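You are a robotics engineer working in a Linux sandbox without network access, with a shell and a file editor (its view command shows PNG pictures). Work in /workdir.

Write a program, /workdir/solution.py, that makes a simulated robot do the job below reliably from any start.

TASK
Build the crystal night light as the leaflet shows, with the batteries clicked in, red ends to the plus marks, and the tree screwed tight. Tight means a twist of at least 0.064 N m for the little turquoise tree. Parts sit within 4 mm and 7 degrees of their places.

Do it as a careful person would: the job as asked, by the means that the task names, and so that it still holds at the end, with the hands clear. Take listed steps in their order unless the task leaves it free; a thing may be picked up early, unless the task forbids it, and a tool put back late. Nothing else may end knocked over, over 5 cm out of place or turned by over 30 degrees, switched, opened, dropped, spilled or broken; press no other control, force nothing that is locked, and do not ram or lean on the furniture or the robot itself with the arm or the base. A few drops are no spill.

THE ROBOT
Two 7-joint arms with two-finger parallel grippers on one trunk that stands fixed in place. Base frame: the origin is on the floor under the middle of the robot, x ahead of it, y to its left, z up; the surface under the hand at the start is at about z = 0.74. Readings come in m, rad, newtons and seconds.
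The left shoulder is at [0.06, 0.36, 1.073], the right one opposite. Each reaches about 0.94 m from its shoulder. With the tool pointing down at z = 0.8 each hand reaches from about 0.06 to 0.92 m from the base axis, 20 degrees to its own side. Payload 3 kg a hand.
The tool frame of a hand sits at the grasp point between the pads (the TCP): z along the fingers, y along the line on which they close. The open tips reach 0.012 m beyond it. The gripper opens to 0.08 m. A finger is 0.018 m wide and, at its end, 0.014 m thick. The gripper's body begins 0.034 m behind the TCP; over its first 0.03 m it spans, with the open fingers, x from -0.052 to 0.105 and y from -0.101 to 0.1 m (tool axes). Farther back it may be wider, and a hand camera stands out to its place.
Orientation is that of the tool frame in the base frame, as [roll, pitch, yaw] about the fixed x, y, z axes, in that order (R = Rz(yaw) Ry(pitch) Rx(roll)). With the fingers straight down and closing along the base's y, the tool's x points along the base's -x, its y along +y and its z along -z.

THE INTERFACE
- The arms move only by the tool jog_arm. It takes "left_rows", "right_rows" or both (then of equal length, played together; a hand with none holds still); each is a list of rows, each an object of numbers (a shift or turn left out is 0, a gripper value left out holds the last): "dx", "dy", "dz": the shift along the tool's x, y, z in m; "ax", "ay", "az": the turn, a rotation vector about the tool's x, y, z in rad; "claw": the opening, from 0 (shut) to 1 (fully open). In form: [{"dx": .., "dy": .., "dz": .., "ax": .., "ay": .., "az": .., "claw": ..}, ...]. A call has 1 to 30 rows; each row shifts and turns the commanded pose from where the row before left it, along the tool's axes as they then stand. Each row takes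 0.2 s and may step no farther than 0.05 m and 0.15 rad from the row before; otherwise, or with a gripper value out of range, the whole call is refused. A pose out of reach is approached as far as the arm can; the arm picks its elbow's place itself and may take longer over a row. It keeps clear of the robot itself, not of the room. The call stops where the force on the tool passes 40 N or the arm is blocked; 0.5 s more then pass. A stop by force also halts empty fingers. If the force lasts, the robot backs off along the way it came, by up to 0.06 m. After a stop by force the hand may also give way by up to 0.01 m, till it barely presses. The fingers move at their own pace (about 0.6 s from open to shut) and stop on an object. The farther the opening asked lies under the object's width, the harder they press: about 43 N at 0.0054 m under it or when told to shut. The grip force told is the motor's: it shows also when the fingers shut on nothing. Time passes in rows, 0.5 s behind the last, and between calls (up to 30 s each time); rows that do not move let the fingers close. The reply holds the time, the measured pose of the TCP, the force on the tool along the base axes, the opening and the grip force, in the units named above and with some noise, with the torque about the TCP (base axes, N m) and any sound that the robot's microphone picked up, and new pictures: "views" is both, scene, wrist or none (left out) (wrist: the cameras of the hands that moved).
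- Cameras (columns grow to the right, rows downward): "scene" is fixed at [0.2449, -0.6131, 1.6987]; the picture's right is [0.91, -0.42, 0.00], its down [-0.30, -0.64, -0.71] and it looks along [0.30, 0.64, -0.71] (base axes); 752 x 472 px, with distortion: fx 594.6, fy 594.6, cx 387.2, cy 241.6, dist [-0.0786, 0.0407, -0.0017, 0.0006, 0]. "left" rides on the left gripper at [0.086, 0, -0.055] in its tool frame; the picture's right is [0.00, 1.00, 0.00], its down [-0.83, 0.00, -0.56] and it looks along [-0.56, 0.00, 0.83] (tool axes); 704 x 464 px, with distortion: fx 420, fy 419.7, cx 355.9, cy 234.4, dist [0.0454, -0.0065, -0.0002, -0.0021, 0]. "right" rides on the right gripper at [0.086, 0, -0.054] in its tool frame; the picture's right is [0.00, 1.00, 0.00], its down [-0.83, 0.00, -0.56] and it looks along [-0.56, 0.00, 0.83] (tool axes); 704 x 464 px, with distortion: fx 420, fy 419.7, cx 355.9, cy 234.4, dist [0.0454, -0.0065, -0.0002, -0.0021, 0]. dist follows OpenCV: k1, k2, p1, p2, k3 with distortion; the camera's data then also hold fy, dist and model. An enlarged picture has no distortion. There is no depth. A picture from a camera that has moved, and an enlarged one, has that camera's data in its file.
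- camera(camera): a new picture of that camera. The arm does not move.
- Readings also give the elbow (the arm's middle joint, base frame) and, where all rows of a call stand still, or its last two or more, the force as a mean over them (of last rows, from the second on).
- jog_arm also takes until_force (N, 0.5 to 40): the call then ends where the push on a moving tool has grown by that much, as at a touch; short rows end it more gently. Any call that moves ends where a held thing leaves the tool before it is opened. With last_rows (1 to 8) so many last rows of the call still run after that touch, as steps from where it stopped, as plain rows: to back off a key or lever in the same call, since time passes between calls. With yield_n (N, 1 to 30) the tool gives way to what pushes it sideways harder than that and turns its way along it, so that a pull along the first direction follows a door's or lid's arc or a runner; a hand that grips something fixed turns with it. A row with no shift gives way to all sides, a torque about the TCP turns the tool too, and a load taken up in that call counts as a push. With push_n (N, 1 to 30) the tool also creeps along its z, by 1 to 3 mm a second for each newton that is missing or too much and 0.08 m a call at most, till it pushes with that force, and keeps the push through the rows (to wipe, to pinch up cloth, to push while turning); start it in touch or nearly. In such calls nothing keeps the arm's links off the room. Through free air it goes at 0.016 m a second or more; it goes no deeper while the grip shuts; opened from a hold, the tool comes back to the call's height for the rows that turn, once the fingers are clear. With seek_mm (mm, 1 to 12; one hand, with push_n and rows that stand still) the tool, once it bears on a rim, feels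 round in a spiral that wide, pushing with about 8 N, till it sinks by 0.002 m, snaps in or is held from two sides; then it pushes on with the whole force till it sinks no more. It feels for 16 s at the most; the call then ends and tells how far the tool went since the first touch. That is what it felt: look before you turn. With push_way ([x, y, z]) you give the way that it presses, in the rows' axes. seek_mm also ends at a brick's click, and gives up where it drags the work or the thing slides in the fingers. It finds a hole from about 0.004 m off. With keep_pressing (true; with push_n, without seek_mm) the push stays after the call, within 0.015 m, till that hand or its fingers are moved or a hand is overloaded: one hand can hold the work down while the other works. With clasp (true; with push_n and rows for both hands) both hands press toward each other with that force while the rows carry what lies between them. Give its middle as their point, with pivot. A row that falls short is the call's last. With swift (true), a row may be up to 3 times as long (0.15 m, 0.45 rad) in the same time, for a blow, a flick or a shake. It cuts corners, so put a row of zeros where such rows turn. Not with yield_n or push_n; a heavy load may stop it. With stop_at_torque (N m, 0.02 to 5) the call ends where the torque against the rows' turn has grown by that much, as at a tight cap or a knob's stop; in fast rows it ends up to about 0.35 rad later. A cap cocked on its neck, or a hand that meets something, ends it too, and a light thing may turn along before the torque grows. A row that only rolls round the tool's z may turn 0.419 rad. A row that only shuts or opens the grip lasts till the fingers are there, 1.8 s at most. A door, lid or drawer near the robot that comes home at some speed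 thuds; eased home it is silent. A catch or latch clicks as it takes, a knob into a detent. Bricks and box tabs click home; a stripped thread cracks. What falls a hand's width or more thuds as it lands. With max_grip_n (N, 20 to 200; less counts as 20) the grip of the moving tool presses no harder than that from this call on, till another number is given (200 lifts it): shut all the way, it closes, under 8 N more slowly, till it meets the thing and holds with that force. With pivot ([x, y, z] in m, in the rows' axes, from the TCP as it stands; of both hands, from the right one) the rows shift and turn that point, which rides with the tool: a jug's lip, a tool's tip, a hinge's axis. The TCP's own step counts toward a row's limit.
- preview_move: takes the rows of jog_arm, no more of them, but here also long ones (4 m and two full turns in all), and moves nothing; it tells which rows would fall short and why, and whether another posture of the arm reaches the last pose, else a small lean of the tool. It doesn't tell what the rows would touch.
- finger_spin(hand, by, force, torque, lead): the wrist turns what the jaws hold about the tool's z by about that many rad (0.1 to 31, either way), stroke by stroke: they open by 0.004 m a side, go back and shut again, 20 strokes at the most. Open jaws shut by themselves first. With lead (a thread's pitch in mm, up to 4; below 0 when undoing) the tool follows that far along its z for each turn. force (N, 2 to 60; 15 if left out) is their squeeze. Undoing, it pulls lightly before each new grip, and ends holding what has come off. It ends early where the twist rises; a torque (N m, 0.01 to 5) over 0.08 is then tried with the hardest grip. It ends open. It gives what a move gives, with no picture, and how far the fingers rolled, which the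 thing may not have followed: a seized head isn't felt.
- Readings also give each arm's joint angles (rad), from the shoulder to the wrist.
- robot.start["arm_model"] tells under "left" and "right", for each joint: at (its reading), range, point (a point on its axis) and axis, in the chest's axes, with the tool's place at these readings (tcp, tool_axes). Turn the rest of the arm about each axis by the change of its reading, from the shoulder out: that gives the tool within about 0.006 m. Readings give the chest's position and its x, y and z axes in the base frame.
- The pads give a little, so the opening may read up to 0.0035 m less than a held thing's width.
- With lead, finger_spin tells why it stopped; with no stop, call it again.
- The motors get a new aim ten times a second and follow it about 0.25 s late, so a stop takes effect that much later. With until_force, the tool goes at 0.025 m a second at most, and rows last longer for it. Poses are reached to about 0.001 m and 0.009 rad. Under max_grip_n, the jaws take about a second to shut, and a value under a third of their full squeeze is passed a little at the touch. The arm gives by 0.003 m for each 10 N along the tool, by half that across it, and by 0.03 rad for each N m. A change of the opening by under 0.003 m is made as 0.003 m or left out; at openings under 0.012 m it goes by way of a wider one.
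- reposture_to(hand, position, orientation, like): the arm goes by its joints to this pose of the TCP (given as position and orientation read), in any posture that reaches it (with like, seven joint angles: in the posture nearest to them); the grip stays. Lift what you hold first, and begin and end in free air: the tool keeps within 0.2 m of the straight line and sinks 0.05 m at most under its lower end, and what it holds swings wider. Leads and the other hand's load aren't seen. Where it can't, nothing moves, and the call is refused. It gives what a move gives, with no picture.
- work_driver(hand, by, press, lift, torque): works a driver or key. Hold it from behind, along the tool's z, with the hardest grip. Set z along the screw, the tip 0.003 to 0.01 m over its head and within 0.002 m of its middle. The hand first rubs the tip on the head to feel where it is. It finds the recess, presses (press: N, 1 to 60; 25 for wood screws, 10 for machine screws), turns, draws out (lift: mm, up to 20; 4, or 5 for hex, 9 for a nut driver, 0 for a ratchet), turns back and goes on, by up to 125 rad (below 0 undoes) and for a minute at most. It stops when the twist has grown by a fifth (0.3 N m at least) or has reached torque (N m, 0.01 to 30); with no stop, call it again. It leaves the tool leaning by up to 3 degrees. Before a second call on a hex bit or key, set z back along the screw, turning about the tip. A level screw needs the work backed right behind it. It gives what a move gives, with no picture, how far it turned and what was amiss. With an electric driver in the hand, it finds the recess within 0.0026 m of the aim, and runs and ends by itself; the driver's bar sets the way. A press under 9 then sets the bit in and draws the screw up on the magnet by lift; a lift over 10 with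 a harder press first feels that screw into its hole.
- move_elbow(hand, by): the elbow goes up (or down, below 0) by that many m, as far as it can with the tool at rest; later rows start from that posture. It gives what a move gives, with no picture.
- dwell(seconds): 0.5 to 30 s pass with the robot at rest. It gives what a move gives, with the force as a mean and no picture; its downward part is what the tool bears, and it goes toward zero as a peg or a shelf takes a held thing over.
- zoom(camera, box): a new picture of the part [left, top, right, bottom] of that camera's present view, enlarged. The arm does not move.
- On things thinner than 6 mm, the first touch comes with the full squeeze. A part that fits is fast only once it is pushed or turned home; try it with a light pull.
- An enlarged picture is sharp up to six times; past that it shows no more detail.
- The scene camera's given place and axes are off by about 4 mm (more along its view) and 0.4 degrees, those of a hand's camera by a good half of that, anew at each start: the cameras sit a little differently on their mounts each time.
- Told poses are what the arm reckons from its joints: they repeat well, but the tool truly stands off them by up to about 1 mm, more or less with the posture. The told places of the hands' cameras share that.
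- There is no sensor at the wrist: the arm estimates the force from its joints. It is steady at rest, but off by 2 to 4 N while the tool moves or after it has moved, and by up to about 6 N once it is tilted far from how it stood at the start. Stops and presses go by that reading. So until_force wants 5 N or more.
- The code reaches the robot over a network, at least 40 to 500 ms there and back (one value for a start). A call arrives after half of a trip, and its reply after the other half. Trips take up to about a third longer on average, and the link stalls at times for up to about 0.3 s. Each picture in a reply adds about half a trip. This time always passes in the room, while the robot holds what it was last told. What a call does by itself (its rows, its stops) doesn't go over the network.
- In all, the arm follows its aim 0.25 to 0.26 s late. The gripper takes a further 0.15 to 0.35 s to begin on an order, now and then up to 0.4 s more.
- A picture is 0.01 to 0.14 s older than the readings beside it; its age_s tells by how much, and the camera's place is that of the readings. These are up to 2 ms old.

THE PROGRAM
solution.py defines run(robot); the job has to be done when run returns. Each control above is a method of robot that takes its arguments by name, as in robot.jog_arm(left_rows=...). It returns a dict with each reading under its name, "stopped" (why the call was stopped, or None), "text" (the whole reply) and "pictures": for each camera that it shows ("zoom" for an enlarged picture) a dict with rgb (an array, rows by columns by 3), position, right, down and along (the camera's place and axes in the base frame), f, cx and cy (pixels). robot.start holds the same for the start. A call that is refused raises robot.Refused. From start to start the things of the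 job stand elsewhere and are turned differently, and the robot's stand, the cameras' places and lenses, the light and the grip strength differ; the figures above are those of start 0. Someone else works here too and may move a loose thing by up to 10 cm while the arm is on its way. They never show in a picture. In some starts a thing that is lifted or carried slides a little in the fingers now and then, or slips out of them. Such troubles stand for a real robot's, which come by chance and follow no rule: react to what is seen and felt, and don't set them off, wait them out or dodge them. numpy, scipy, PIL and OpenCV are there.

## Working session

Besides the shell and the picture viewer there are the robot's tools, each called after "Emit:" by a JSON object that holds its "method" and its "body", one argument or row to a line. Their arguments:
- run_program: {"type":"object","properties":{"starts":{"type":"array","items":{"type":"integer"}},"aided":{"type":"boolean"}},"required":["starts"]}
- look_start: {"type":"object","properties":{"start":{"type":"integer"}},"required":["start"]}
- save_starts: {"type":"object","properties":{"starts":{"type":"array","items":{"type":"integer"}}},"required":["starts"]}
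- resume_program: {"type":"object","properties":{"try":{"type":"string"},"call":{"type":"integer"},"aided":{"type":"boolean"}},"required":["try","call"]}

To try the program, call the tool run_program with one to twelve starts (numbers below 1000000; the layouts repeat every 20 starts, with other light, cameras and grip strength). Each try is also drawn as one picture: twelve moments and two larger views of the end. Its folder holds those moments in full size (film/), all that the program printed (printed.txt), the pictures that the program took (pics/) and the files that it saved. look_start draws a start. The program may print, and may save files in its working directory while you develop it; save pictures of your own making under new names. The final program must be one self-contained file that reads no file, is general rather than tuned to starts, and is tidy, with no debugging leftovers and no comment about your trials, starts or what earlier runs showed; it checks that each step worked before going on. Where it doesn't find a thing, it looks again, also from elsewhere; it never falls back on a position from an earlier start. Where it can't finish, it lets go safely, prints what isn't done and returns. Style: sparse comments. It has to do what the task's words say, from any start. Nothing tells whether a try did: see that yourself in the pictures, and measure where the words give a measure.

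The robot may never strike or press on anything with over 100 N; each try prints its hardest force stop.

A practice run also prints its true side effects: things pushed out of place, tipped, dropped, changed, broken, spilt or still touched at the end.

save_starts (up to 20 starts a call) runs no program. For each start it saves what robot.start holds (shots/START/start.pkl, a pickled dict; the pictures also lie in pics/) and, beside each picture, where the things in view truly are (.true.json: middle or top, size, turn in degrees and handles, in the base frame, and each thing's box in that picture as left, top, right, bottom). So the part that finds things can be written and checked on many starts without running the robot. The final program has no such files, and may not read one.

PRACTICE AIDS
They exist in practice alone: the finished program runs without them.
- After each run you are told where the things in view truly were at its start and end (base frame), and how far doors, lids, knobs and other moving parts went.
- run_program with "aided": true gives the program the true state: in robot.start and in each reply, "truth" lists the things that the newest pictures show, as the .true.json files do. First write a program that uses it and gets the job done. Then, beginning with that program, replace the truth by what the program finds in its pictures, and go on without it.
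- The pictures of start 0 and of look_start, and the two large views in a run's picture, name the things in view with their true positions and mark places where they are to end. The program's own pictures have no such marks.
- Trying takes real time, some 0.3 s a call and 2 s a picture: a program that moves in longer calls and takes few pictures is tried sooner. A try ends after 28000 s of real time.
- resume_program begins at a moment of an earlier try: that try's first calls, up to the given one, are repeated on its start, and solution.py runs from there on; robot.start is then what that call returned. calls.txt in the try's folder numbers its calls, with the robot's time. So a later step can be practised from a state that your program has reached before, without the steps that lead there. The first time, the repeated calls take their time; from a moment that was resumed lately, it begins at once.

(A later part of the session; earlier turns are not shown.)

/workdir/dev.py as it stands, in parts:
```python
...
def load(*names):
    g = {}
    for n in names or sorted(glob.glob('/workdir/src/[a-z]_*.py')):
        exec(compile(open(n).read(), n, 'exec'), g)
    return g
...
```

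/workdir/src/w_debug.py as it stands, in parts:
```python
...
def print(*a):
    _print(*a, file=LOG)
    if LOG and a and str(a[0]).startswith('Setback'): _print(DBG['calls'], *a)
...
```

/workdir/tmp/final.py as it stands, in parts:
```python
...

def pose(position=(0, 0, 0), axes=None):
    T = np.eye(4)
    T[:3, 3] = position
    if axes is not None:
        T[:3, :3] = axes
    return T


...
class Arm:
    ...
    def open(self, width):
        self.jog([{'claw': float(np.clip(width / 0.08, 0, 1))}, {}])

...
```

Emit:
{"method": "run_program", "body": {
  "starts": [120,121,122,123,124,125,126,127,128,129,130,131]
}}

```text
start 120: the program ran to its end; ended at 900 s after 425 calls; force stops 0; side effects: none; picture: runs/053_start120/film.png
truly, at the start (base frame, m): weighted lamp base middle [0.592, 0.222, 0.764], turned 4.0 degrees; green lamp board middle [0.465, 0.427, 0.746], turned -149.0 degrees; lamp cover middle [0.618, 0.423, 0.775], turned -103.0 degrees; rose quartz crystal middle [0.413, 0.329, 0.759], turned 55.0 degrees; rose quartz crystal middle [0.393, 0.228, 0.759], turned -120.0 degrees; rose quartz crystal middle [0.734, 0.161, 0.759], turned -49.0 degrees; rose quartz crystal middle [0.572, -0.062, 0.759], turned 94.0 degrees; clear case middle [0.794, 0.471, 0.822], turned -51.0 degrees; blue battery middle [0.456, 0.141, 0.747], turned -29.0 degrees; blue battery middle [0.709, 0.01, 0.747], turned -71.0 degrees; blue battery middle [0.589, -0.025, 0.747], turned 12.0 degrees; little turquoise tree middle [0.464, 0.268, 0.761], turned -2.0 degrees; green sign middle [0.681, -0.215, 0.779], turned -90.0 degrees; stand shelf middle [0.612, -0.215, 0.758], turned -90.0 degrees; shelf rest middle [0.561, -0.215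, 0.754], turned -90.0 degrees; stand shelf middle [0.534, -0.215, 0.758], turned -90.0 degrees
truly, at the end (base frame, m): weighted lamp base middle [0.594, 0.221, 0.764], turned 3.0 degrees; lamp cover middle [0.594, 0.221, 0.793], turned -86.0 degrees; rose quartz crystal middle [0.624, 0.256, 0.818], turned 36.0 degrees; rose quartz crystal middle [0.559, 0.251, 0.818], turned -86.0 degrees; rose quartz crystal middle [0.629, 0.19, 0.818], turned -88.0 degrees; rose quartz crystal middle [0.563, 0.186, 0.818], turned 94.0 degrees; clear case middle [0.593, 0.221, 0.84], turned -86.0 degrees; little turquoise tree middle [0.594, 0.221, 0.855], turned 140.0 degrees; stepped side middle [0.583, -0.601, 0.85], turned -90.0 degrees; stepped side middle [0.583, -0.649, 0.85], turned -90.0 degrees; walnut stand base middle [0.583, -0.45, 0.749], turned -90.0 degrees; orange carnelian tree middle [0.471, -0.715, 0.772], turned -90.0 degrees; slotted block middle [0.584, -0.625, 0.75], turned -90.0 degrees; purple amethyst tree middle [0.551, -0.715, 0.772], turned -90.0 degrees; leaflet middle [0.866, 0.157, 0.873], turned -91.0 degrees; crystal block middle [0.606, 0.05, 0.748], turned -90.0 degrees
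The night light is built.

start 121: the program ran to its end; ended at 860 s after 453 calls; force stops 0; side effects: none; picture: runs/053_start121/film.png
truly, at the start (base frame, m): weighted lamp base middle [0.426, 0.199, 0.764], turned -91.0 degrees; green lamp board middle [0.308, 0.374, 0.746], turned -98.0 degrees; lamp cover middle [0.462, 0.439, 0.775], turned 13.0 degrees; rose quartz crystal middle [0.526, 0.123, 0.759], turned -154.0 degrees; rose quartz crystal middle [0.371, 0.002, 0.759], turned 45.0 degrees; rose quartz crystal middle [0.283, 0.14, 0.759], turned -109.0 degrees; rose quartz crystal middle [0.312, 0.198, 0.759], turned -174.0 degrees; clear case middle [0.619, 0.413, 0.822], turned -169.0 degrees; blue battery middle [0.375, -0.092, 0.747], turned -28.0 degrees; blue battery middle [0.5, -0.057, 0.747], turned 12.0 degrees; blue battery middle [0.243, 0.077, 0.747], turned 117.0 degrees; little turquoise tree middle [0.291, -0.029, 0.761], turned 119.0 degrees; green sign middle [0.531, -0.215, 0.779], turned -90.0 degrees; leaflet middle [0.736, 0.113, 0.873], turned -94.0 degrees; leaflet middle [0.72, -0.38, 0.873], turned -90.0 degrees; stand shelf middle [0.462, -0.215, 0.758], turned -90.0 degrees
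truly, at the end (base frame, m): weighted lamp base middle [0.424, 0.2, 0.764], turned -92.0 degrees; lamp cover middle [0.424, 0.2, 0.793], turned -1.0 degrees; rose quartz crystal middle [0.458, 0.232, 0.818], turned -121.0 degrees; rose quartz crystal middle [0.457, 0.166, 0.818], turned 59.0 degrees; rose quartz crystal middle [0.391, 0.167, 0.818], turned -61.0 degrees; rose quartz crystal middle [0.391, 0.233, 0.818], turned 179.0 degrees; clear case middle [0.423, 0.199, 0.84], turned 178.0 degrees; little turquoise tree middle [0.424, 0.2, 0.855], turned 69.0 degrees; stepped side middle [0.433, -0.601, 0.85], turned -90.0 degrees; stepped side middle [0.433, -0.649, 0.85], turned -90.0 degrees; walnut stand base middle [0.433, -0.45, 0.749], turned -90.0 degrees; slotted block middle [0.434, -0.625, 0.75], turned -90.0 degrees; purple amethyst tree middle [0.401, -0.715, 0.772], turned -90.0 degrees; leaflet middle [0.72, -0.38, 0.873], turned -90.0 degrees; leaflet middle [0.736, 0.113, 0.873], turned -94.0 degrees; crystal block middle [0.456, 0.05, 0.748], turned -90.0 degrees
Setback: the arm was stopped: stopped (left hand): the held thing left the tool; the commanded pose is now the measured one
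The night light is built.

start 122: the program ran to its end; ended at 974 s after 507 calls; force stops 1, the hardest at 40 N; side effects: none; picture: runs/053_start122/film.png
truly, at the start (base frame, m): weighted lamp base middle [0.458, 0.256, 0.764], turned -87.0 degrees; green lamp board middle [0.337, 0.516, 0.746], turned -153.0 degrees; lamp cover middle [0.284, 0.378, 0.775], turned -178.0 degrees; rose quartz crystal middle [0.351, 0.188, 0.759], turned -12.0 degrees; rose quartz crystal middle [0.455, 0.38, 0.759], turned 56.0 degrees; rose quartz crystal middle [0.466, -0.014, 0.759], turned -149.0 degrees; rose quartz crystal middle [0.395, 0.41, 0.759], turned -178.0 degrees; clear case middle [0.518, 0.485, 0.822], turned 105.0 degrees; blue battery middle [0.246, 0.255, 0.747], turned -21.0 degrees; blue battery middle [0.267, 0.187, 0.747], turned 61.0 degrees; blue battery middle [0.456, 0.028, 0.747], turned 23.0 degrees; little turquoise tree middle [0.347, 0.02, 0.761], turned 95.0 degrees; leaflet middle [0.687, 0.149, 0.873], turned -85.0 degrees; crystal block middle [0.456, 0.1, 0.748], turned -90.0 degrees; green sign middle [0.531, -0.165, 0.779], turned -90.0 degrees; stand shelf middle [0.462, -0.165, 0.758], turned -90.0 degrees
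truly, at the end (base frame, m): weighted lamp base middle [0.458, 0.256, 0.764], turned -88.0 degrees; lamp cover middle [0.458, 0.256, 0.793], turned 93.0 degrees; rose quartz crystal middle [0.424, 0.287, 0.818], turned -27.0 degrees; rose quartz crystal middle [0.493, 0.225, 0.818], turned 34.0 degrees; rose quartz crystal middle [0.49, 0.29, 0.818], turned -88.0 degrees; rose quartz crystal middle [0.427, 0.222, 0.818], turned 153.0 degrees; clear case middle [0.457, 0.256, 0.84], turned 93.0 degrees; little turquoise tree middle [0.458, 0.256, 0.855], turned 69.0 degrees; stepped side middle [0.433, -0.551, 0.85], turned -90.0 degrees; stepped side middle [0.433, -0.599, 0.85], turned -90.0 degrees; slotted block middle [0.434, -0.575, 0.75], turned -90.0 degrees; purple amethyst tree middle [0.401, -0.665, 0.772], turned -90.0 degrees; walnut stand base middle [0.433, -0.4, 0.749], turned -90.0 degrees; leaflet middle [0.687, 0.149, 0.873], turned -85.0 degrees; leaflet middle [0.72, -0.33, 0.873], turned -90.0 degrees; crystal block middle [0.456, 0.1, 0.748], turned -90.0 degrees
The night light is built.

start 123: the program ran to its end; ended at 820 s after 410 calls; force stops 0; side effects: none; picture: runs/053_start123/film.png
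truly, at the start (base frame, m): weighted lamp base middle [0.379, 0.167, 0.764], turned 171.0 degrees; green lamp board middle [0.52, 0.217, 0.746], turned 89.0 degrees; lamp cover middle [0.481, 0.359, 0.775], turned 112.0 degrees; rose quartz crystal middle [0.429, -0.104, 0.759], turned -56.0 degrees; rose quartz crystal middle [0.468, -0.136, 0.759], turned 15.0 degrees; rose quartz crystal middle [0.564, 0.122, 0.759], turned -79.0 degrees; rose quartz crystal middle [0.592, -0.014, 0.759], turned -112.0 degrees; clear case middle [0.65, 0.417, 0.822], turned 41.0 degrees; blue battery middle [0.602, 0.062, 0.747], turned 62.0 degrees; blue battery middle [0.59, 0.224, 0.747], turned -18.0 degrees; blue battery middle [0.495, 0.106, 0.747], turned -80.0 degrees; little turquoise tree middle [0.314, -0.068, 0.761], turned 147.0 degrees; green sign middle [0.581, -0.265, 0.779], turned -90.0 degrees; stand shelf middle [0.512, -0.265, 0.758], turned -90.0 degrees; stand shelf middle [0.434, -0.265, 0.758], turned -90.0 degrees; shelf rest middle [0.461, -0.265, 0.754], turned -90.0 degrees
truly, at the end (base frame, m): weighted lamp base middle [0.379, 0.167, 0.764], turned 171.0 degrees; lamp cover middle [0.379, 0.168, 0.793], turned 81.0 degrees; rose quartz crystal middle [0.417, 0.195, 0.818], turned -8.0 degrees; rose quartz crystal middle [0.352, 0.205, 0.818], turned 51.0 degrees; rose quartz crystal middle [0.407, 0.13, 0.818], turned -69.0 degrees; rose quartz crystal middle [0.342, 0.141, 0.818], turned -130.0 degrees; clear case middle [0.379, 0.168, 0.84], turned -9.0 degrees; little turquoise tree middle [0.379, 0.168, 0.855], turned 108.0 degrees; stepped side middle [0.483, -0.651, 0.85], turned -90.0 degrees; stepped side middle [0.483, -0.699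, 0.85], turned -90.0 degrees; walnut stand base middle [0.483, -0.5, 0.749], turned -90.0 degrees; slotted block middle [0.484, -0.675, 0.75], turned -90.0 degrees; purple amethyst tree middle [0.451, -0.765, 0.772], turned -90.0 degrees; stand shelf middle [0.434, -0.265, 0.758], turned -90.0 degrees; green sign middle [0.581, -0.265, 0.779], turned -90.0 degrees; stand shelf middle [0.512, -0.265, 0.758], turned -90.0 degrees
The night light is built.

start 124: the program ran to its end; ended at 930 s after 430 calls; force stops 0; side effects: none; picture: runs/053_start124/film.png
truly, at the start (base frame, m): weighted lamp base middle [0.439, 0.157, 0.764], turned -103.0 degrees; green lamp board middle [0.415, 0.459, 0.746], turned 80.0 degrees; lamp cover middle [0.606, 0.41, 0.775], turned -125.0 degrees; rose quartz crystal middle [0.383, 0.266, 0.759], turned 158.0 degrees; rose quartz crystal middle [0.607, -0.031, 0.759], turned 101.0 degrees; rose quartz crystal middle [0.481, 0.262, 0.759], turned -150.0 degrees; rose quartz crystal middle [0.572, -0.103, 0.759], turned 137.0 degrees; clear case middle [0.788, 0.385, 0.822], turned 40.0 degrees; blue battery middle [0.384, 0.337, 0.747], turned -121.0 degrees; blue battery middle [0.587, 0.103, 0.747], turned 65.0 degrees; blue battery middle [0.573, 0.16, 0.747], turned 175.0 degrees; little turquoise tree middle [0.462, -0.087, 0.761], turned 12.0 degrees; crystal block middle [0.506, 0.0, 0.748], turned -90.0 degrees; battery rest middle [0.376, 0.025, 0.748], turned -90.0 degrees; leaflet middle [0.747, 0.063, 0.873], turned -93.0 degrees; green sign middle [0.581, -0.265, 0.779], turned -90.0 degrees
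truly, at the end (base frame, m): weighted lamp base middle [0.439, 0.157, 0.764], turned -103.0 degrees; lamp cover middle [0.439, 0.157, 0.793], turned 168.0 degrees; rose quartz crystal middle [0.413, 0.196, 0.818], turned 168.0 degrees; rose quartz crystal middle [0.4, 0.132, 0.818], turned 107.0 degrees; rose quartz crystal middle [0.478, 0.182, 0.818], turned -132.0 degrees; rose quartz crystal middle [0.464, 0.118, 0.818], turned 168.0 degrees; clear case middle [0.439, 0.157, 0.84], turned -12.0 degrees; little turquoise tree middle [0.439, 0.157, 0.855], turned 56.0 degrees; stepped side middle [0.483, -0.651, 0.85], turned -90.0 degrees; stepped side middle [0.483, -0.699, 0.85], turned -90.0 degrees; walnut stand base middle [0.483, -0.5, 0.749], turned -90.0 degrees; slotted block middle [0.484, -0.675, 0.75], turned -90.0 degrees; leaflet middle [0.747, 0.063, 0.873], turned -93.0 degrees; purple amethyst tree middle [0.451, -0.765, 0.772], turned -90.0 degrees; stand shelf middle [0.434, -0.265, 0.758], turned -90.0 degrees; green sign middle [0.581, -0.265, 0.779], turned -90.0 degrees
The night light is built.

start 125: the program ran to its end; ended at 865 s after 437 calls; force stops 0; side effects: none; picture: runs/053_start125/film.png
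truly, at the start (base frame, m): weighted lamp base middle [0.361, 0.141, 0.764], turned -166.0 degrees; green lamp board middle [0.36, 0.361, 0.746], turned 141.0 degrees; lamp cover middle [0.496, 0.327, 0.775], turned -98.0 degrees; rose quartz crystal middle [0.638, 0.062, 0.759], turned -174.0 degrees; rose quartz crystal middle [0.38, -0.084, 0.759], turned 103.0 degrees; rose quartz crystal middle [0.5, 0.08, 0.759], turned 141.0 degrees; rose quartz crystal middle [0.535, 0.205, 0.759], turned -1.0 degrees; clear case middle [0.698, 0.441, 0.822], turned -95.0 degrees; blue battery middle [0.495, 0.209, 0.747], turned 102.0 degrees; blue battery middle [0.298, -0.04, 0.747], turned -57.0 degrees; blue battery middle [0.57, 0.081, 0.747], turned -79.0 degrees; little turquoise tree middle [0.457, -0.103, 0.761], turned -156.0 degrees; leaflet middle [0.781, 0.043, 0.873], turned -96.0 degrees; green sign middle [0.581, -0.265, 0.779], turned -90.0 degrees; crystal block middle [0.506, 0.0, 0.748], turned -90.0 degrees; stand shelf middle [0.512, -0.265, 0.758], turned -90.0 degrees
truly, at the end (base frame, m): weighted lamp base middle [0.361, 0.142, 0.764], turned -166.0 degrees; lamp cover middle [0.361, 0.142, 0.793], turned -166.0 degrees; rose quartz crystal middle [0.322, 0.166, 0.818], turned -166.0 degrees; rose quartz crystal middle [0.337, 0.102, 0.818], turned 133.0 degrees; rose quartz crystal middle [0.401, 0.118, 0.818], turned 134.0 degrees; rose quartz crystal middle [0.384, 0.182, 0.818], turned 14.0 degrees; clear case middle [0.36, 0.141, 0.84], turned -166.0 degrees; little turquoise tree middle [0.361, 0.142, 0.855], turned 67.0 degrees; stepped side middle [0.483, -0.651, 0.85], turned -90.0 degrees; stepped side middle [0.483, -0.699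, 0.85], turned -90.0 degrees; walnut stand base middle [0.483, -0.5, 0.749], turned -90.0 degrees; slotted block middle [0.484, -0.675, 0.75], turned -90.0 degrees; purple amethyst tree middle [0.451, -0.765, 0.772], turned -90.0 degrees; stand shelf middle [0.434, -0.265, 0.758], turned -90.0 degrees; green sign middle [0.581, -0.265, 0.779], turned -90.0 degrees; stand shelf middle [0.512, -0.265, 0.758], turned -90.0 degrees
Setback: the battery slipped out of the fingers
The night light is built.

start 126: the program ran to its end; ended at 924 s after 487 calls; force stops 0; side effects: none; picture: runs/053_start126/film.png
truly, at the start (base frame, m): weighted lamp base middle [0.47, 0.161, 0.764], turned 118.0 degrees; green lamp board middle [0.304, 0.365, 0.746], turned 163.0 degrees; lamp cover middle [0.446, 0.402, 0.775], turned -168.0 degrees; rose quartz crystal middle [0.251, 0.073, 0.759], turned -144.0 degrees; rose quartz crystal middle [0.287, 0.252, 0.759], turned -90.0 degrees; rose quartz crystal middle [0.427, -0.09, 0.759], turned 46.0 degrees; rose quartz crystal middle [0.548, 0.012, 0.747], turned -14.0 degrees; clear case middle [0.668, 0.43, 0.822], turned 84.0 degrees; blue battery middle [0.241, -0.092, 0.747], turned -85.0 degrees; blue battery middle [0.498, -0.098, 0.747], turned 69.0 degrees; blue battery middle [0.279, 0.361, 0.749], turned 86.0 degrees; little turquoise tree middle [0.325, 0.151, 0.761], turned 101.0 degrees; green sign middle [0.531, -0.265, 0.779], turned -90.0 degrees; leaflet middle [0.718, 0.114, 0.873], turned -76.0 degrees; stand shelf middle [0.462, -0.265, 0.758], turned -90.0 degrees; crystal block middle [0.471, -0.002, 0.748], turned -95.0 degrees
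truly, at the end (base frame, m): weighted lamp base middle [0.47, 0.161, 0.764], turned 118.0 degrees; lamp cover middle [0.47, 0.161, 0.793], turned 119.0 degrees; rose quartz crystal middle [0.457, 0.116, 0.818], turned -121.0 degrees; rose quartz crystal middle [0.426, 0.174, 0.818], turned -61.0 degrees; rose quartz crystal middle [0.515, 0.147, 0.818], turned 59.0 degrees; rose quartz crystal middle [0.483, 0.205, 0.818], turned 119.0 degrees; clear case middle [0.471, 0.161, 0.84], turned 28.0 degrees; little turquoise tree middle [0.47, 0.161, 0.855], turned 37.0 degrees; stepped side middle [0.433, -0.651, 0.85], turned -90.0 degrees; stepped side middle [0.433, -0.699, 0.85], turned -90.0 degrees; walnut stand base middle [0.433, -0.5, 0.749], turned -90.0 degrees; leaflet middle [0.72, -0.43, 0.873], turned -90.0 degrees; slotted block middle [0.434, -0.675, 0.75], turned -90.0 degrees; leaflet middle [0.718, 0.114, 0.873], turned -76.0 degrees; green sign middle [0.531, -0.265, 0.779], turned -90.0 degrees; purple amethyst tree middle [0.401, -0.765, 0.772], turned -90.0 degrees
The night light is built.

start 127: the program ran to its end; ended at 1052 s after 547 calls; force stops 0; side effects: none; picture: runs/053_start127/film.png
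truly, at the start (base frame, m): weighted lamp base middle [0.369, 0.263, 0.764], turned 81.0 degrees; green lamp board middle [0.298, 0.421, 0.746], turned -100.0 degrees; lamp cover middle [0.428, 0.459, 0.775], turned 5.0 degrees; rose quartz crystal middle [0.587, 0.294, 0.759], turned -75.0 degrees; rose quartz crystal middle [0.486, 0.275, 0.759], turned -97.0 degrees; rose quartz crystal middle [0.51, 0.014, 0.759], turned 71.0 degrees; rose quartz crystal middle [0.471, 0.016, 0.759], turned -79.0 degrees; clear case middle [0.664, 0.484, 0.822], turned 171.0 degrees; blue battery middle [0.365, 0.076, 0.747], turned 152.0 degrees; blue battery middle [0.484, 0.217, 0.747], turned 115.0 degrees; blue battery middle [0.317, 0.397, 0.749], turned -98.0 degrees; little turquoise tree middle [0.557, 0.156, 0.761], turned 123.0 degrees; crystal block middle [0.456, 0.1, 0.748], turned -90.0 degrees; green sign middle [0.531, -0.165, 0.779], turned -90.0 degrees; leaflet middle [0.742, 0.181, 0.873], turned -97.0 degrees; stand shelf middle [0.462, -0.165, 0.758], turned -90.0 degrees
truly, at the end (base frame, m): weighted lamp base middle [0.368, 0.264, 0.764], turned 81.0 degrees; lamp cover middle [0.368, 0.264, 0.793], turned -9.0 degrees; rose quartz crystal middle [0.341, 0.301, 0.818], turned 113.0 degrees; rose quartz crystal middle [0.395, 0.226, 0.818], turned -128.0 degrees; rose quartz crystal middle [0.331, 0.236, 0.818], turned 50.0 degrees; rose quartz crystal middle [0.405, 0.291, 0.818], turned -69.0 degrees; clear case middle [0.367, 0.264, 0.84], turned 171.0 degrees; little turquoise tree middle [0.368, 0.264, 0.855], turned 129.0 degrees; stepped side middle [0.433, -0.551, 0.85], turned -90.0 degrees; stepped side middle [0.433, -0.599, 0.85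], turned -90.0 degrees; slotted block middle [0.434, -0.575, 0.75], turned -90.0 degrees; purple amethyst tree middle [0.401, -0.665, 0.772], turned -90.0 degrees; walnut stand base middle [0.433, -0.4, 0.749], turned -90.0 degrees; leaflet middle [0.72, -0.33, 0.873], turned -90.0 degrees; leaflet middle [0.742, 0.181, 0.873], turned -97.0 degrees; crystal block middle [0.456, 0.1, 0.748], turned -90.0 degrees
Setback: the crystal is not where it was
The night light is built.

start 128: the program ran to its end; ended at 945 s after 407 calls; force stops 0; side effects: none; picture: runs/053_start128/film.png
truly, at the start (base frame, m): weighted lamp base middle [0.589, 0.217, 0.764], turned 89.0 degrees; green lamp board middle [0.467, 0.434, 0.746], turned 107.0 degrees; lamp cover middle [0.612, 0.432, 0.775], turned -65.0 degrees; rose quartz crystal middle [0.393, 0.019, 0.759], turned -47.0 degrees; rose quartz crystal middle [0.419, 0.339, 0.759], turned 45.0 degrees; rose quartz crystal middle [0.402, 0.214, 0.759], turned -111.0 degrees; rose quartz crystal middle [0.467, 0.205, 0.759], turned 85.0 degrees; clear case middle [0.782, 0.432, 0.822], turned -116.0 degrees; blue battery middle [0.41, 0.16, 0.747], turned -122.0 degrees; blue battery middle [0.503, -0.086, 0.747], turned 31.0 degrees; blue battery middle [0.432, 0.272, 0.747], turned 134.0 degrees; little turquoise tree middle [0.465, -0.006, 0.761], turned 85.0 degrees; stand shelf middle [0.456, -0.215, 0.758], turned -90.0 degrees; stand shelf middle [0.534, -0.215, 0.758], turned -90.0 degrees; battery rest middle [0.476, 0.075, 0.748], turned -90.0 degrees; crystal block middle [0.606, 0.05, 0.748], turned -90.0 degrees
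truly, at the end (base frame, m): weighted lamp base middle [0.589, 0.218, 0.764], turned 85.0 degrees; lamp cover middle [0.589, 0.217, 0.793], turned -95.0 degrees; rose quartz crystal middle [0.559, 0.253, 0.818], turned -4.0 degrees; rose quartz crystal middle [0.619, 0.181, 0.818], turned 55.0 degrees; rose quartz crystal middle [0.625, 0.247, 0.818], turned -66.0 degrees; rose quartz crystal middle [0.554, 0.187, 0.818], turned 116.0 degrees; clear case middle [0.589, 0.217, 0.84], turned -95.0 degrees; little turquoise tree middle [0.589, 0.217, 0.855], turned 132.0 degrees; stepped side middle [0.583, -0.601, 0.85], turned -90.0 degrees; stepped side middle [0.583, -0.649, 0.85], turned -90.0 degrees; walnut stand base middle [0.583, -0.45, 0.749], turned -90.0 degrees; orange carnelian tree middle [0.471, -0.715, 0.772], turned -90.0 degrees; slotted block middle [0.584, -0.625, 0.75], turned -90.0 degrees; purple amethyst tree middle [0.551, -0.715, 0.772], turned -90.0 degrees; leaflet middle [0.844, 0.098, 0.873], turned -99.0 degrees; crystal block middle [0.606, 0.05, 0.748], turned -90.0 degrees
The night light is built.

start 129: the program ran to its end; ended at 839 s after 425 calls; force stops 0; side effects: none; picture: runs/053_start129/film.png
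truly, at the start (base frame, m): weighted lamp base middle [0.597, 0.197, 0.764], turned -87.0 degrees; green lamp board middle [0.458, 0.38, 0.746], turned -88.0 degrees; lamp cover middle [0.609, 0.4, 0.775], turned 144.0 degrees; rose quartz crystal middle [0.72, 0.007, 0.759], turned -21.0 degrees; rose quartz crystal middle [0.464, 0.236, 0.759], turned -59.0 degrees; rose quartz crystal middle [0.685, -0.019, 0.759], turned 67.0 degrees; rose quartz crystal middle [0.683, 0.058, 0.759], turned 87.0 degrees; clear case middle [0.799, 0.49, 0.822], turned -81.0 degrees; blue battery middle [0.415, 0.428, 0.747], turned 18.0 degrees; blue battery middle [0.414, 0.166, 0.747], turned -44.0 degrees; blue battery middle [0.625, -0.084, 0.747], turned -26.0 degrees; little turquoise tree middle [0.463, 0.005, 0.761], turned 89.0 degrees; battery rest middle [0.443, 0.125, 0.748], turned -88.0 degrees; stand shelf middle [0.456, -0.215, 0.758], turned -90.0 degrees; stand shelf middle [0.534, -0.215, 0.758], turned -90.0 degrees; crystal block middle [0.606, 0.05, 0.748], turned -90.0 degrees
truly, at the end (base frame, m): weighted lamp base middle [0.597, 0.196, 0.764], turned -87.0 degrees; lamp cover middle [0.597, 0.196, 0.793], turned 93.0 degrees; rose quartz crystal middle [0.632, 0.165, 0.818], turned -57.0 degrees; rose quartz crystal middle [0.563, 0.227, 0.818], turned -56.0 degrees; rose quartz crystal middle [0.566, 0.161, 0.818], turned 63.0 degrees; rose quartz crystal middle [0.628, 0.231, 0.818], turned 123.0 degrees; clear case middle [0.597, 0.196, 0.84], turned -86.0 degrees; little turquoise tree middle [0.597, 0.196, 0.855], turned 83.0 degrees; stepped side middle [0.583, -0.601, 0.85], turned -90.0 degrees; stepped side middle [0.583, -0.649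, 0.85], turned -90.0 degrees; walnut stand base middle [0.583, -0.45, 0.749], turned -90.0 degrees; orange carnelian tree middle [0.471, -0.715, 0.772], turned -90.0 degrees; slotted block middle [0.584, -0.625, 0.75], turned -90.0 degrees; purple amethyst tree middle [0.551, -0.715, 0.772], turned -90.0 degrees; leaflet middle [0.878, 0.168, 0.873], turned -96.0 degrees; crystal block middle [0.606, 0.05, 0.748], turned -90.0 degrees
The night light is built.

start 130: the program ran to its end; ended at 933 s after 434 calls; force stops 0; side effects: none; picture: runs/053_start130/film.png
truly, at the start (base frame, m): weighted lamp base middle [0.543, 0.196, 0.764], turned 168.0 degrees; green lamp board middle [0.419, 0.345, 0.746], turned -96.0 degrees; lamp cover middle [0.557, 0.403, 0.775], turned 2.0 degrees; rose quartz crystal middle [0.411, 0.133, 0.759], turned -29.0 degrees; rose quartz crystal middle [0.362, 0.094, 0.759], turned -102.0 degrees; rose quartz crystal middle [0.593, 0.072, 0.759], turned 96.0 degrees; rose quartz crystal middle [0.403, -0.051, 0.759], turned -70.0 degrees; clear case middle [0.732, 0.4, 0.822], turned -146.0 degrees; blue battery middle [0.429, -0.113, 0.747], turned 168.0 degrees; blue battery middle [0.365, 0.184, 0.747], turned -49.0 degrees; blue battery middle [0.392, 0.342, 0.749], turned -106.0 degrees; little turquoise tree middle [0.543, -0.098, 0.761], turned 37.0 degrees; leaflet middle [0.801, 0.067, 0.873], turned -89.0 degrees; green sign middle [0.631, -0.265, 0.779], turned -90.0 degrees; crystal block middle [0.556, 0.0, 0.748], turned -90.0 degrees; stand shelf middle [0.562, -0.265, 0.758], turned -90.0 degrees
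truly, at the end (base frame, m): weighted lamp base middle [0.543, 0.197, 0.764], turned 165.0 degrees; lamp cover middle [0.543, 0.196, 0.793], turned -15.0 degrees; rose quartz crystal middle [0.502, 0.172, 0.818], turned -16.0 degrees; rose quartz crystal middle [0.519, 0.236, 0.818], turned -73.0 degrees; rose quartz crystal middle [0.567, 0.156, 0.818], turned 106.0 degrees; rose quartz crystal middle [0.583, 0.219, 0.818], turned -13.0 degrees; clear case middle [0.543, 0.196, 0.84], turned 166.0 degrees; little turquoise tree middle [0.543, 0.196, 0.855], turned 107.0 degrees; stepped side middle [0.533, -0.651, 0.85], turned -90.0 degrees; walnut stand base middle [0.533, -0.5, 0.749], turned -90.0 degrees; stepped side middle [0.533, -0.699, 0.85], turned -90.0 degrees; slotted block middle [0.534, -0.675, 0.75], turned -90.0 degrees; leaflet middle [0.801, 0.067, 0.873], turned -89.0 degrees; orange carnelian tree middle [0.421, -0.765, 0.772], turned -90.0 degrees; purple amethyst tree middle [0.501, -0.765, 0.772], turned -90.0 degrees; stand shelf middle [0.484, -0.265, 0.758], turned -90.0 degrees
The night light is built.

start 131: the program ran to its end; ended at 838 s after 424 calls; force stops 0; side effects: none; picture: runs/053_start131/film.png
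truly, at the start (base frame, m): weighted lamp base middle [0.473, 0.173, 0.764], turned 90.0 degrees; green lamp board middle [0.344, 0.451, 0.746], turned -73.0 degrees; lamp cover middle [0.48, 0.351, 0.775], turned -76.0 degrees; rose quartz crystal middle [0.594, 0.259, 0.759], turned -75.0 degrees; rose quartz crystal middle [0.335, 0.292, 0.759], turned -89.0 degrees; rose quartz crystal middle [0.466, -0.109, 0.759], turned 35.0 degrees; rose quartz crystal middle [0.585, 0.023, 0.759], turned 52.0 degrees; clear case middle [0.655, 0.386, 0.822], turned 82.0 degrees; blue battery middle [0.336, 0.139, 0.747], turned -145.0 degrees; blue battery middle [0.364, 0.209, 0.747], turned -49.0 degrees; blue battery middle [0.379, 0.314, 0.747], turned 123.0 degrees; little turquoise tree middle [0.383, -0.062, 0.761], turned 174.0 degrees; leaflet middle [0.764, 0.034, 0.873], turned -102.0 degrees; green sign middle [0.581, -0.265, 0.779], turned -90.0 degrees; crystal block middle [0.506, 0.0, 0.748], turned -90.0 degrees; leaflet middle [0.77, -0.43, 0.873], turned -90.0 degrees
truly, at the end (base frame, m): weighted lamp base middle [0.475, 0.173, 0.764], turned 90.0 degrees; lamp cover middle [0.475, 0.174, 0.793], turned -90.0 degrees; rose quartz crystal middle [0.442, 0.141, 0.818], turned -119.0 degrees; rose quartz crystal middle [0.442, 0.206, 0.818], turned -120.0 degrees; rose quartz crystal middle [0.508, 0.141, 0.818], turned 63.0 degrees; rose quartz crystal middle [0.508, 0.207, 0.818], turned 55.0 degrees; clear case middle [0.476, 0.174, 0.84], turned 89.0 degrees; little turquoise tree middle [0.475, 0.174, 0.855], turned 101.0 degrees; stepped side middle [0.483, -0.651, 0.85], turned -90.0 degrees; stepped side middle [0.483, -0.699, 0.85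], turned -90.0 degrees; walnut stand base middle [0.483, -0.5, 0.749], turned -90.0 degrees; slotted block middle [0.484, -0.675, 0.75], turned -90.0 degrees; purple amethyst tree middle [0.451, -0.765, 0.772], turned -90.0 degrees; stand shelf middle [0.434, -0.265, 0.758], turned -90.0 degrees; green sign middle [0.581, -0.265, 0.779], turned -90.0 degrees; stand shelf middle [0.512, -0.265, 0.758], turned -90.0 degrees
The night light is built.
```

```bash
cd /workdir; cmp solution.py tmp/final_v2.py; ls runs/053_start122 runs/053_start122/film; ls runs/053_start122/pics | wc -l; grep -n -i "force\|stopp" runs/053_start122/calls.txt | cut -c1-220 | grep -i "stop" | head -20; sed -n 1,3p runs/053_start122/calls.txt | cut -c1-300
```

```text
runs/053_start122:
calls.txt
film
film.png
pics
printed.txt
solution.py

runs/053_start122/film:
00_0s.png
01_50s.png
02_89s.png
03_126s.png
04_173s.png
05_238s.png
06_297s.png
07_415s.png
08_521s.png
09_717s.png
10_847s.png
11_974s.png
228
1 2.4 s reposture_to
2 4.0 s reposture_to
3 6.1 s reposture_to
```

View /workdir/runs/053_start122/film.png

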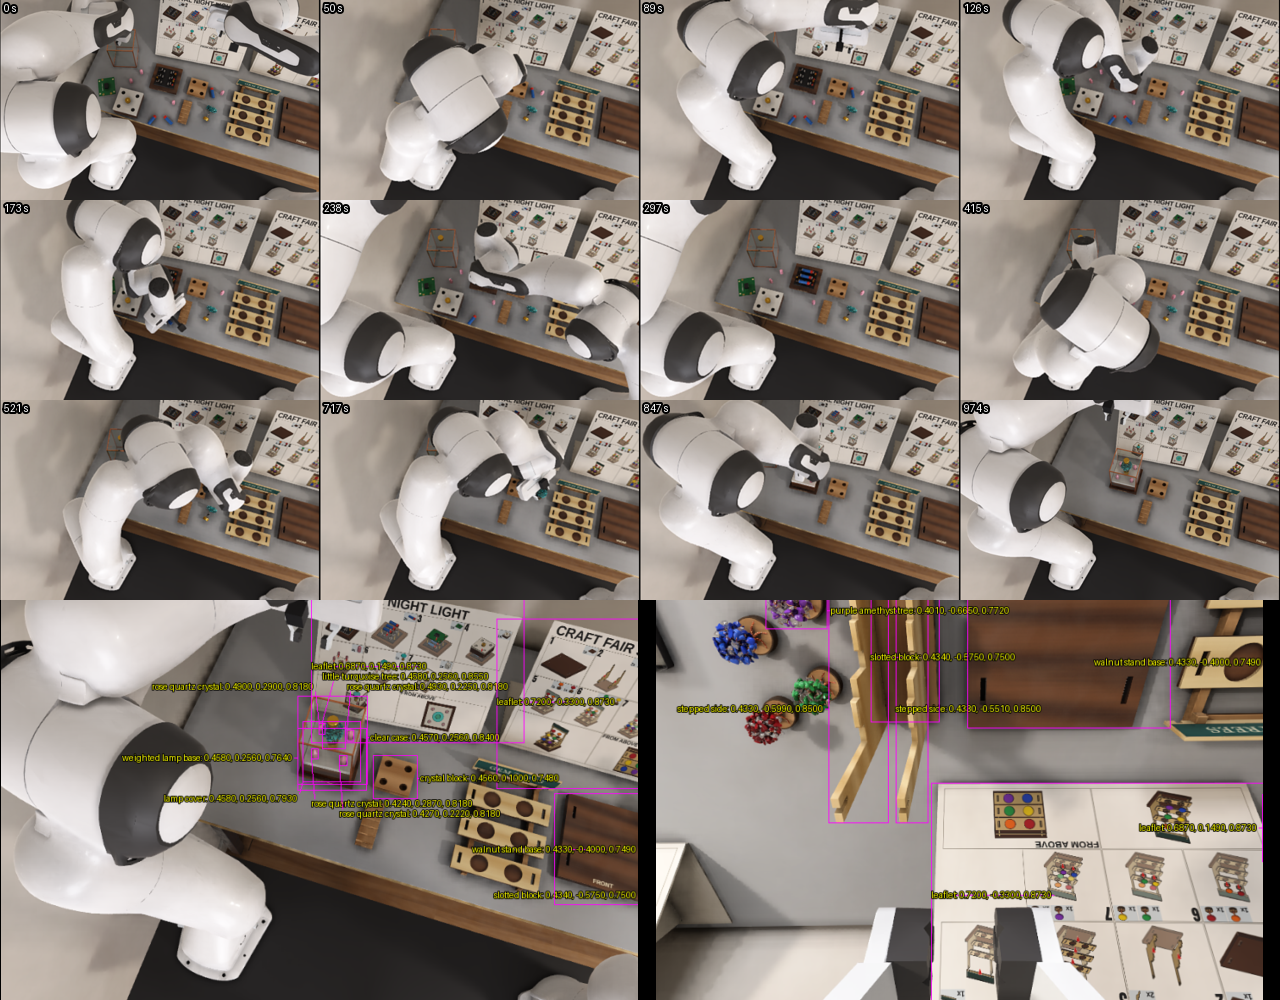

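```bash
cd /workdir; ls runs/053_start122/pics | head -6; cat runs/053_start122/pics/$(ls runs/053_start122/pics | grep json | sed -n 10p); cat > tmp/pol.py <<'E'
import json, glob, numpy as np, cv2
from PIL import Image
B = {120:(.594,.221,3),121:(.424,.2,-92),122:(.458,.256,-88),123:(.379,.167,171),124:(.439,.157,-103),125:(.361,.142,-166),
     126:(.47,.161,118),127:(.368,.264,81),128:(.589,.218,85),129:(.597,.196,-87),130:(.543,.197,165),131:(.475,.173,90)}
def rect(f,x,y,yaw,z,n=320,half=.066):
    c=json.load(open(f[:-4]+'.json')); im=np.array(Image.open(f).convert('RGB'))
    u,v=np.meshgrid(np.linspace(-half,half,n),np.linspace(half,-half,n)); a=np.radians(yaw)
    P=np.stack([x+u*np.cos(a)-v*np.sin(a),y+u*np.sin(a)+v*np.cos(a),0*u+z],-1)-c['position']
    d=P@c['along']; px=c['cx']+c['f']*(P@c['right'])/d; py=c['cy']+c['f']*(P@c['down'])/d
    ok=(d>0.02)&(px>0)&(py>0)&(px<im.shape[1])&(py<im.shape[0])
    return cv2.remap(im,px.astype('f4'),py.astype('f4'),cv2.INTER_CUBIC),ok.mean(),d.mean()
tiles=[];tiles2=[]
for s,(x,y,yaw) in B.items():
    best=(-1,None,None);best2=(-1,None,None)
    for f in sorted(glob.glob(f'runs/053_start{s}/pics/*.png')):
        if 'scene' in f: continue
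        try: r,ok,d=rect(f,x,y,yaw,.768)
        except Exception as e: continue
        if ok<.85 or d>.35: continue
        q=r.astype(int); 
        blue=((q[...,2]>q[...,0]+50)&(q[...,2]>q[...,1]+15))
        thirds=min(blue[a:a+70].mean() for a in (50,125,200)); thirds=min(thirds,1)+min(blue[:,a:a+70].mean() for a in (50,125,200))
        if thirds>best[0]: best=(thirds,r,f)
        g=((q[...,1]>q[...,0]+25)&(q[...,1]>q[...,2]+12))[60:260,60:260].mean()
        if g>.3: best2=(g,r,f)
    for b,t in ((best,tiles),(best2,tiles2)):
        r=b[1].copy() if b[1] is not None else np.zeros((320,320,3),'u1'); cv2.putText(r,str(s),(4,18),0,.6,(255,255,0),2); t.append(r)
    print(s,best[2],best2[2])
for t,n in ((tiles,'pol'),(tiles2,'brd')):
    Image.fromarray(np.vstack([np.hstack(t[i:i+4]) for i in (0,4,8)])).save(f'tmp/{n}.png')
E
python tmp/pol.py
```

```text
000_left.json
000_left.png
000_right.json
000_right.png
000_scene.json
000_scene.png
{"position": [0.3151, 0.2545, 0.8577], "right": [0.0016, 1.0, 0.0002], "down": [0.5561, -0.0011, 0.8311], "along": [0.8311, -0.0011, -0.5561], "f": 420.0, "cx": 355.9, "cy": 234.4, "fy": 419.7, "dist": [0.0454, -0.0065, -0.0002, -0.0021, 0], "model": "radial", "age_s": 0.076}120 runs/053_start120/pics/145_left.png runs/053_start120/pics/182_left.png
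121 runs/053_start121/pics/183_left.png runs/053_start121/pics/214_left.png
122 runs/053_start122/pics/197_right.png runs/053_start122/pics/240_left.png
123 runs/053_start123/pics/155_left.png runs/053_start123/pics/186_left.png
124 runs/053_start124/pics/155_left.png runs/053_start124/pics/190_left.png
125 runs/053_start125/pics/176_left.png runs/053_start125/pics/207_left.png
126 runs/053_start126/pics/186_right.png runs/053_start126/pics/221_left.png
127 runs/053_start127/pics/205_left.png runs/053_start127/pics/271_left.png
128 runs/053_start128/pics/144_left.png runs/053_start128/pics/175_left.png
129 runs/053_start129/pics/156_left.png runs/053_start129/pics/188_left.png
130 runs/053_start130/pics/146_left.png runs/053_start130/pics/198_left.png
131 runs/053_start131/pics/148_left.png runs/053_start131/pics/195_left.png
```

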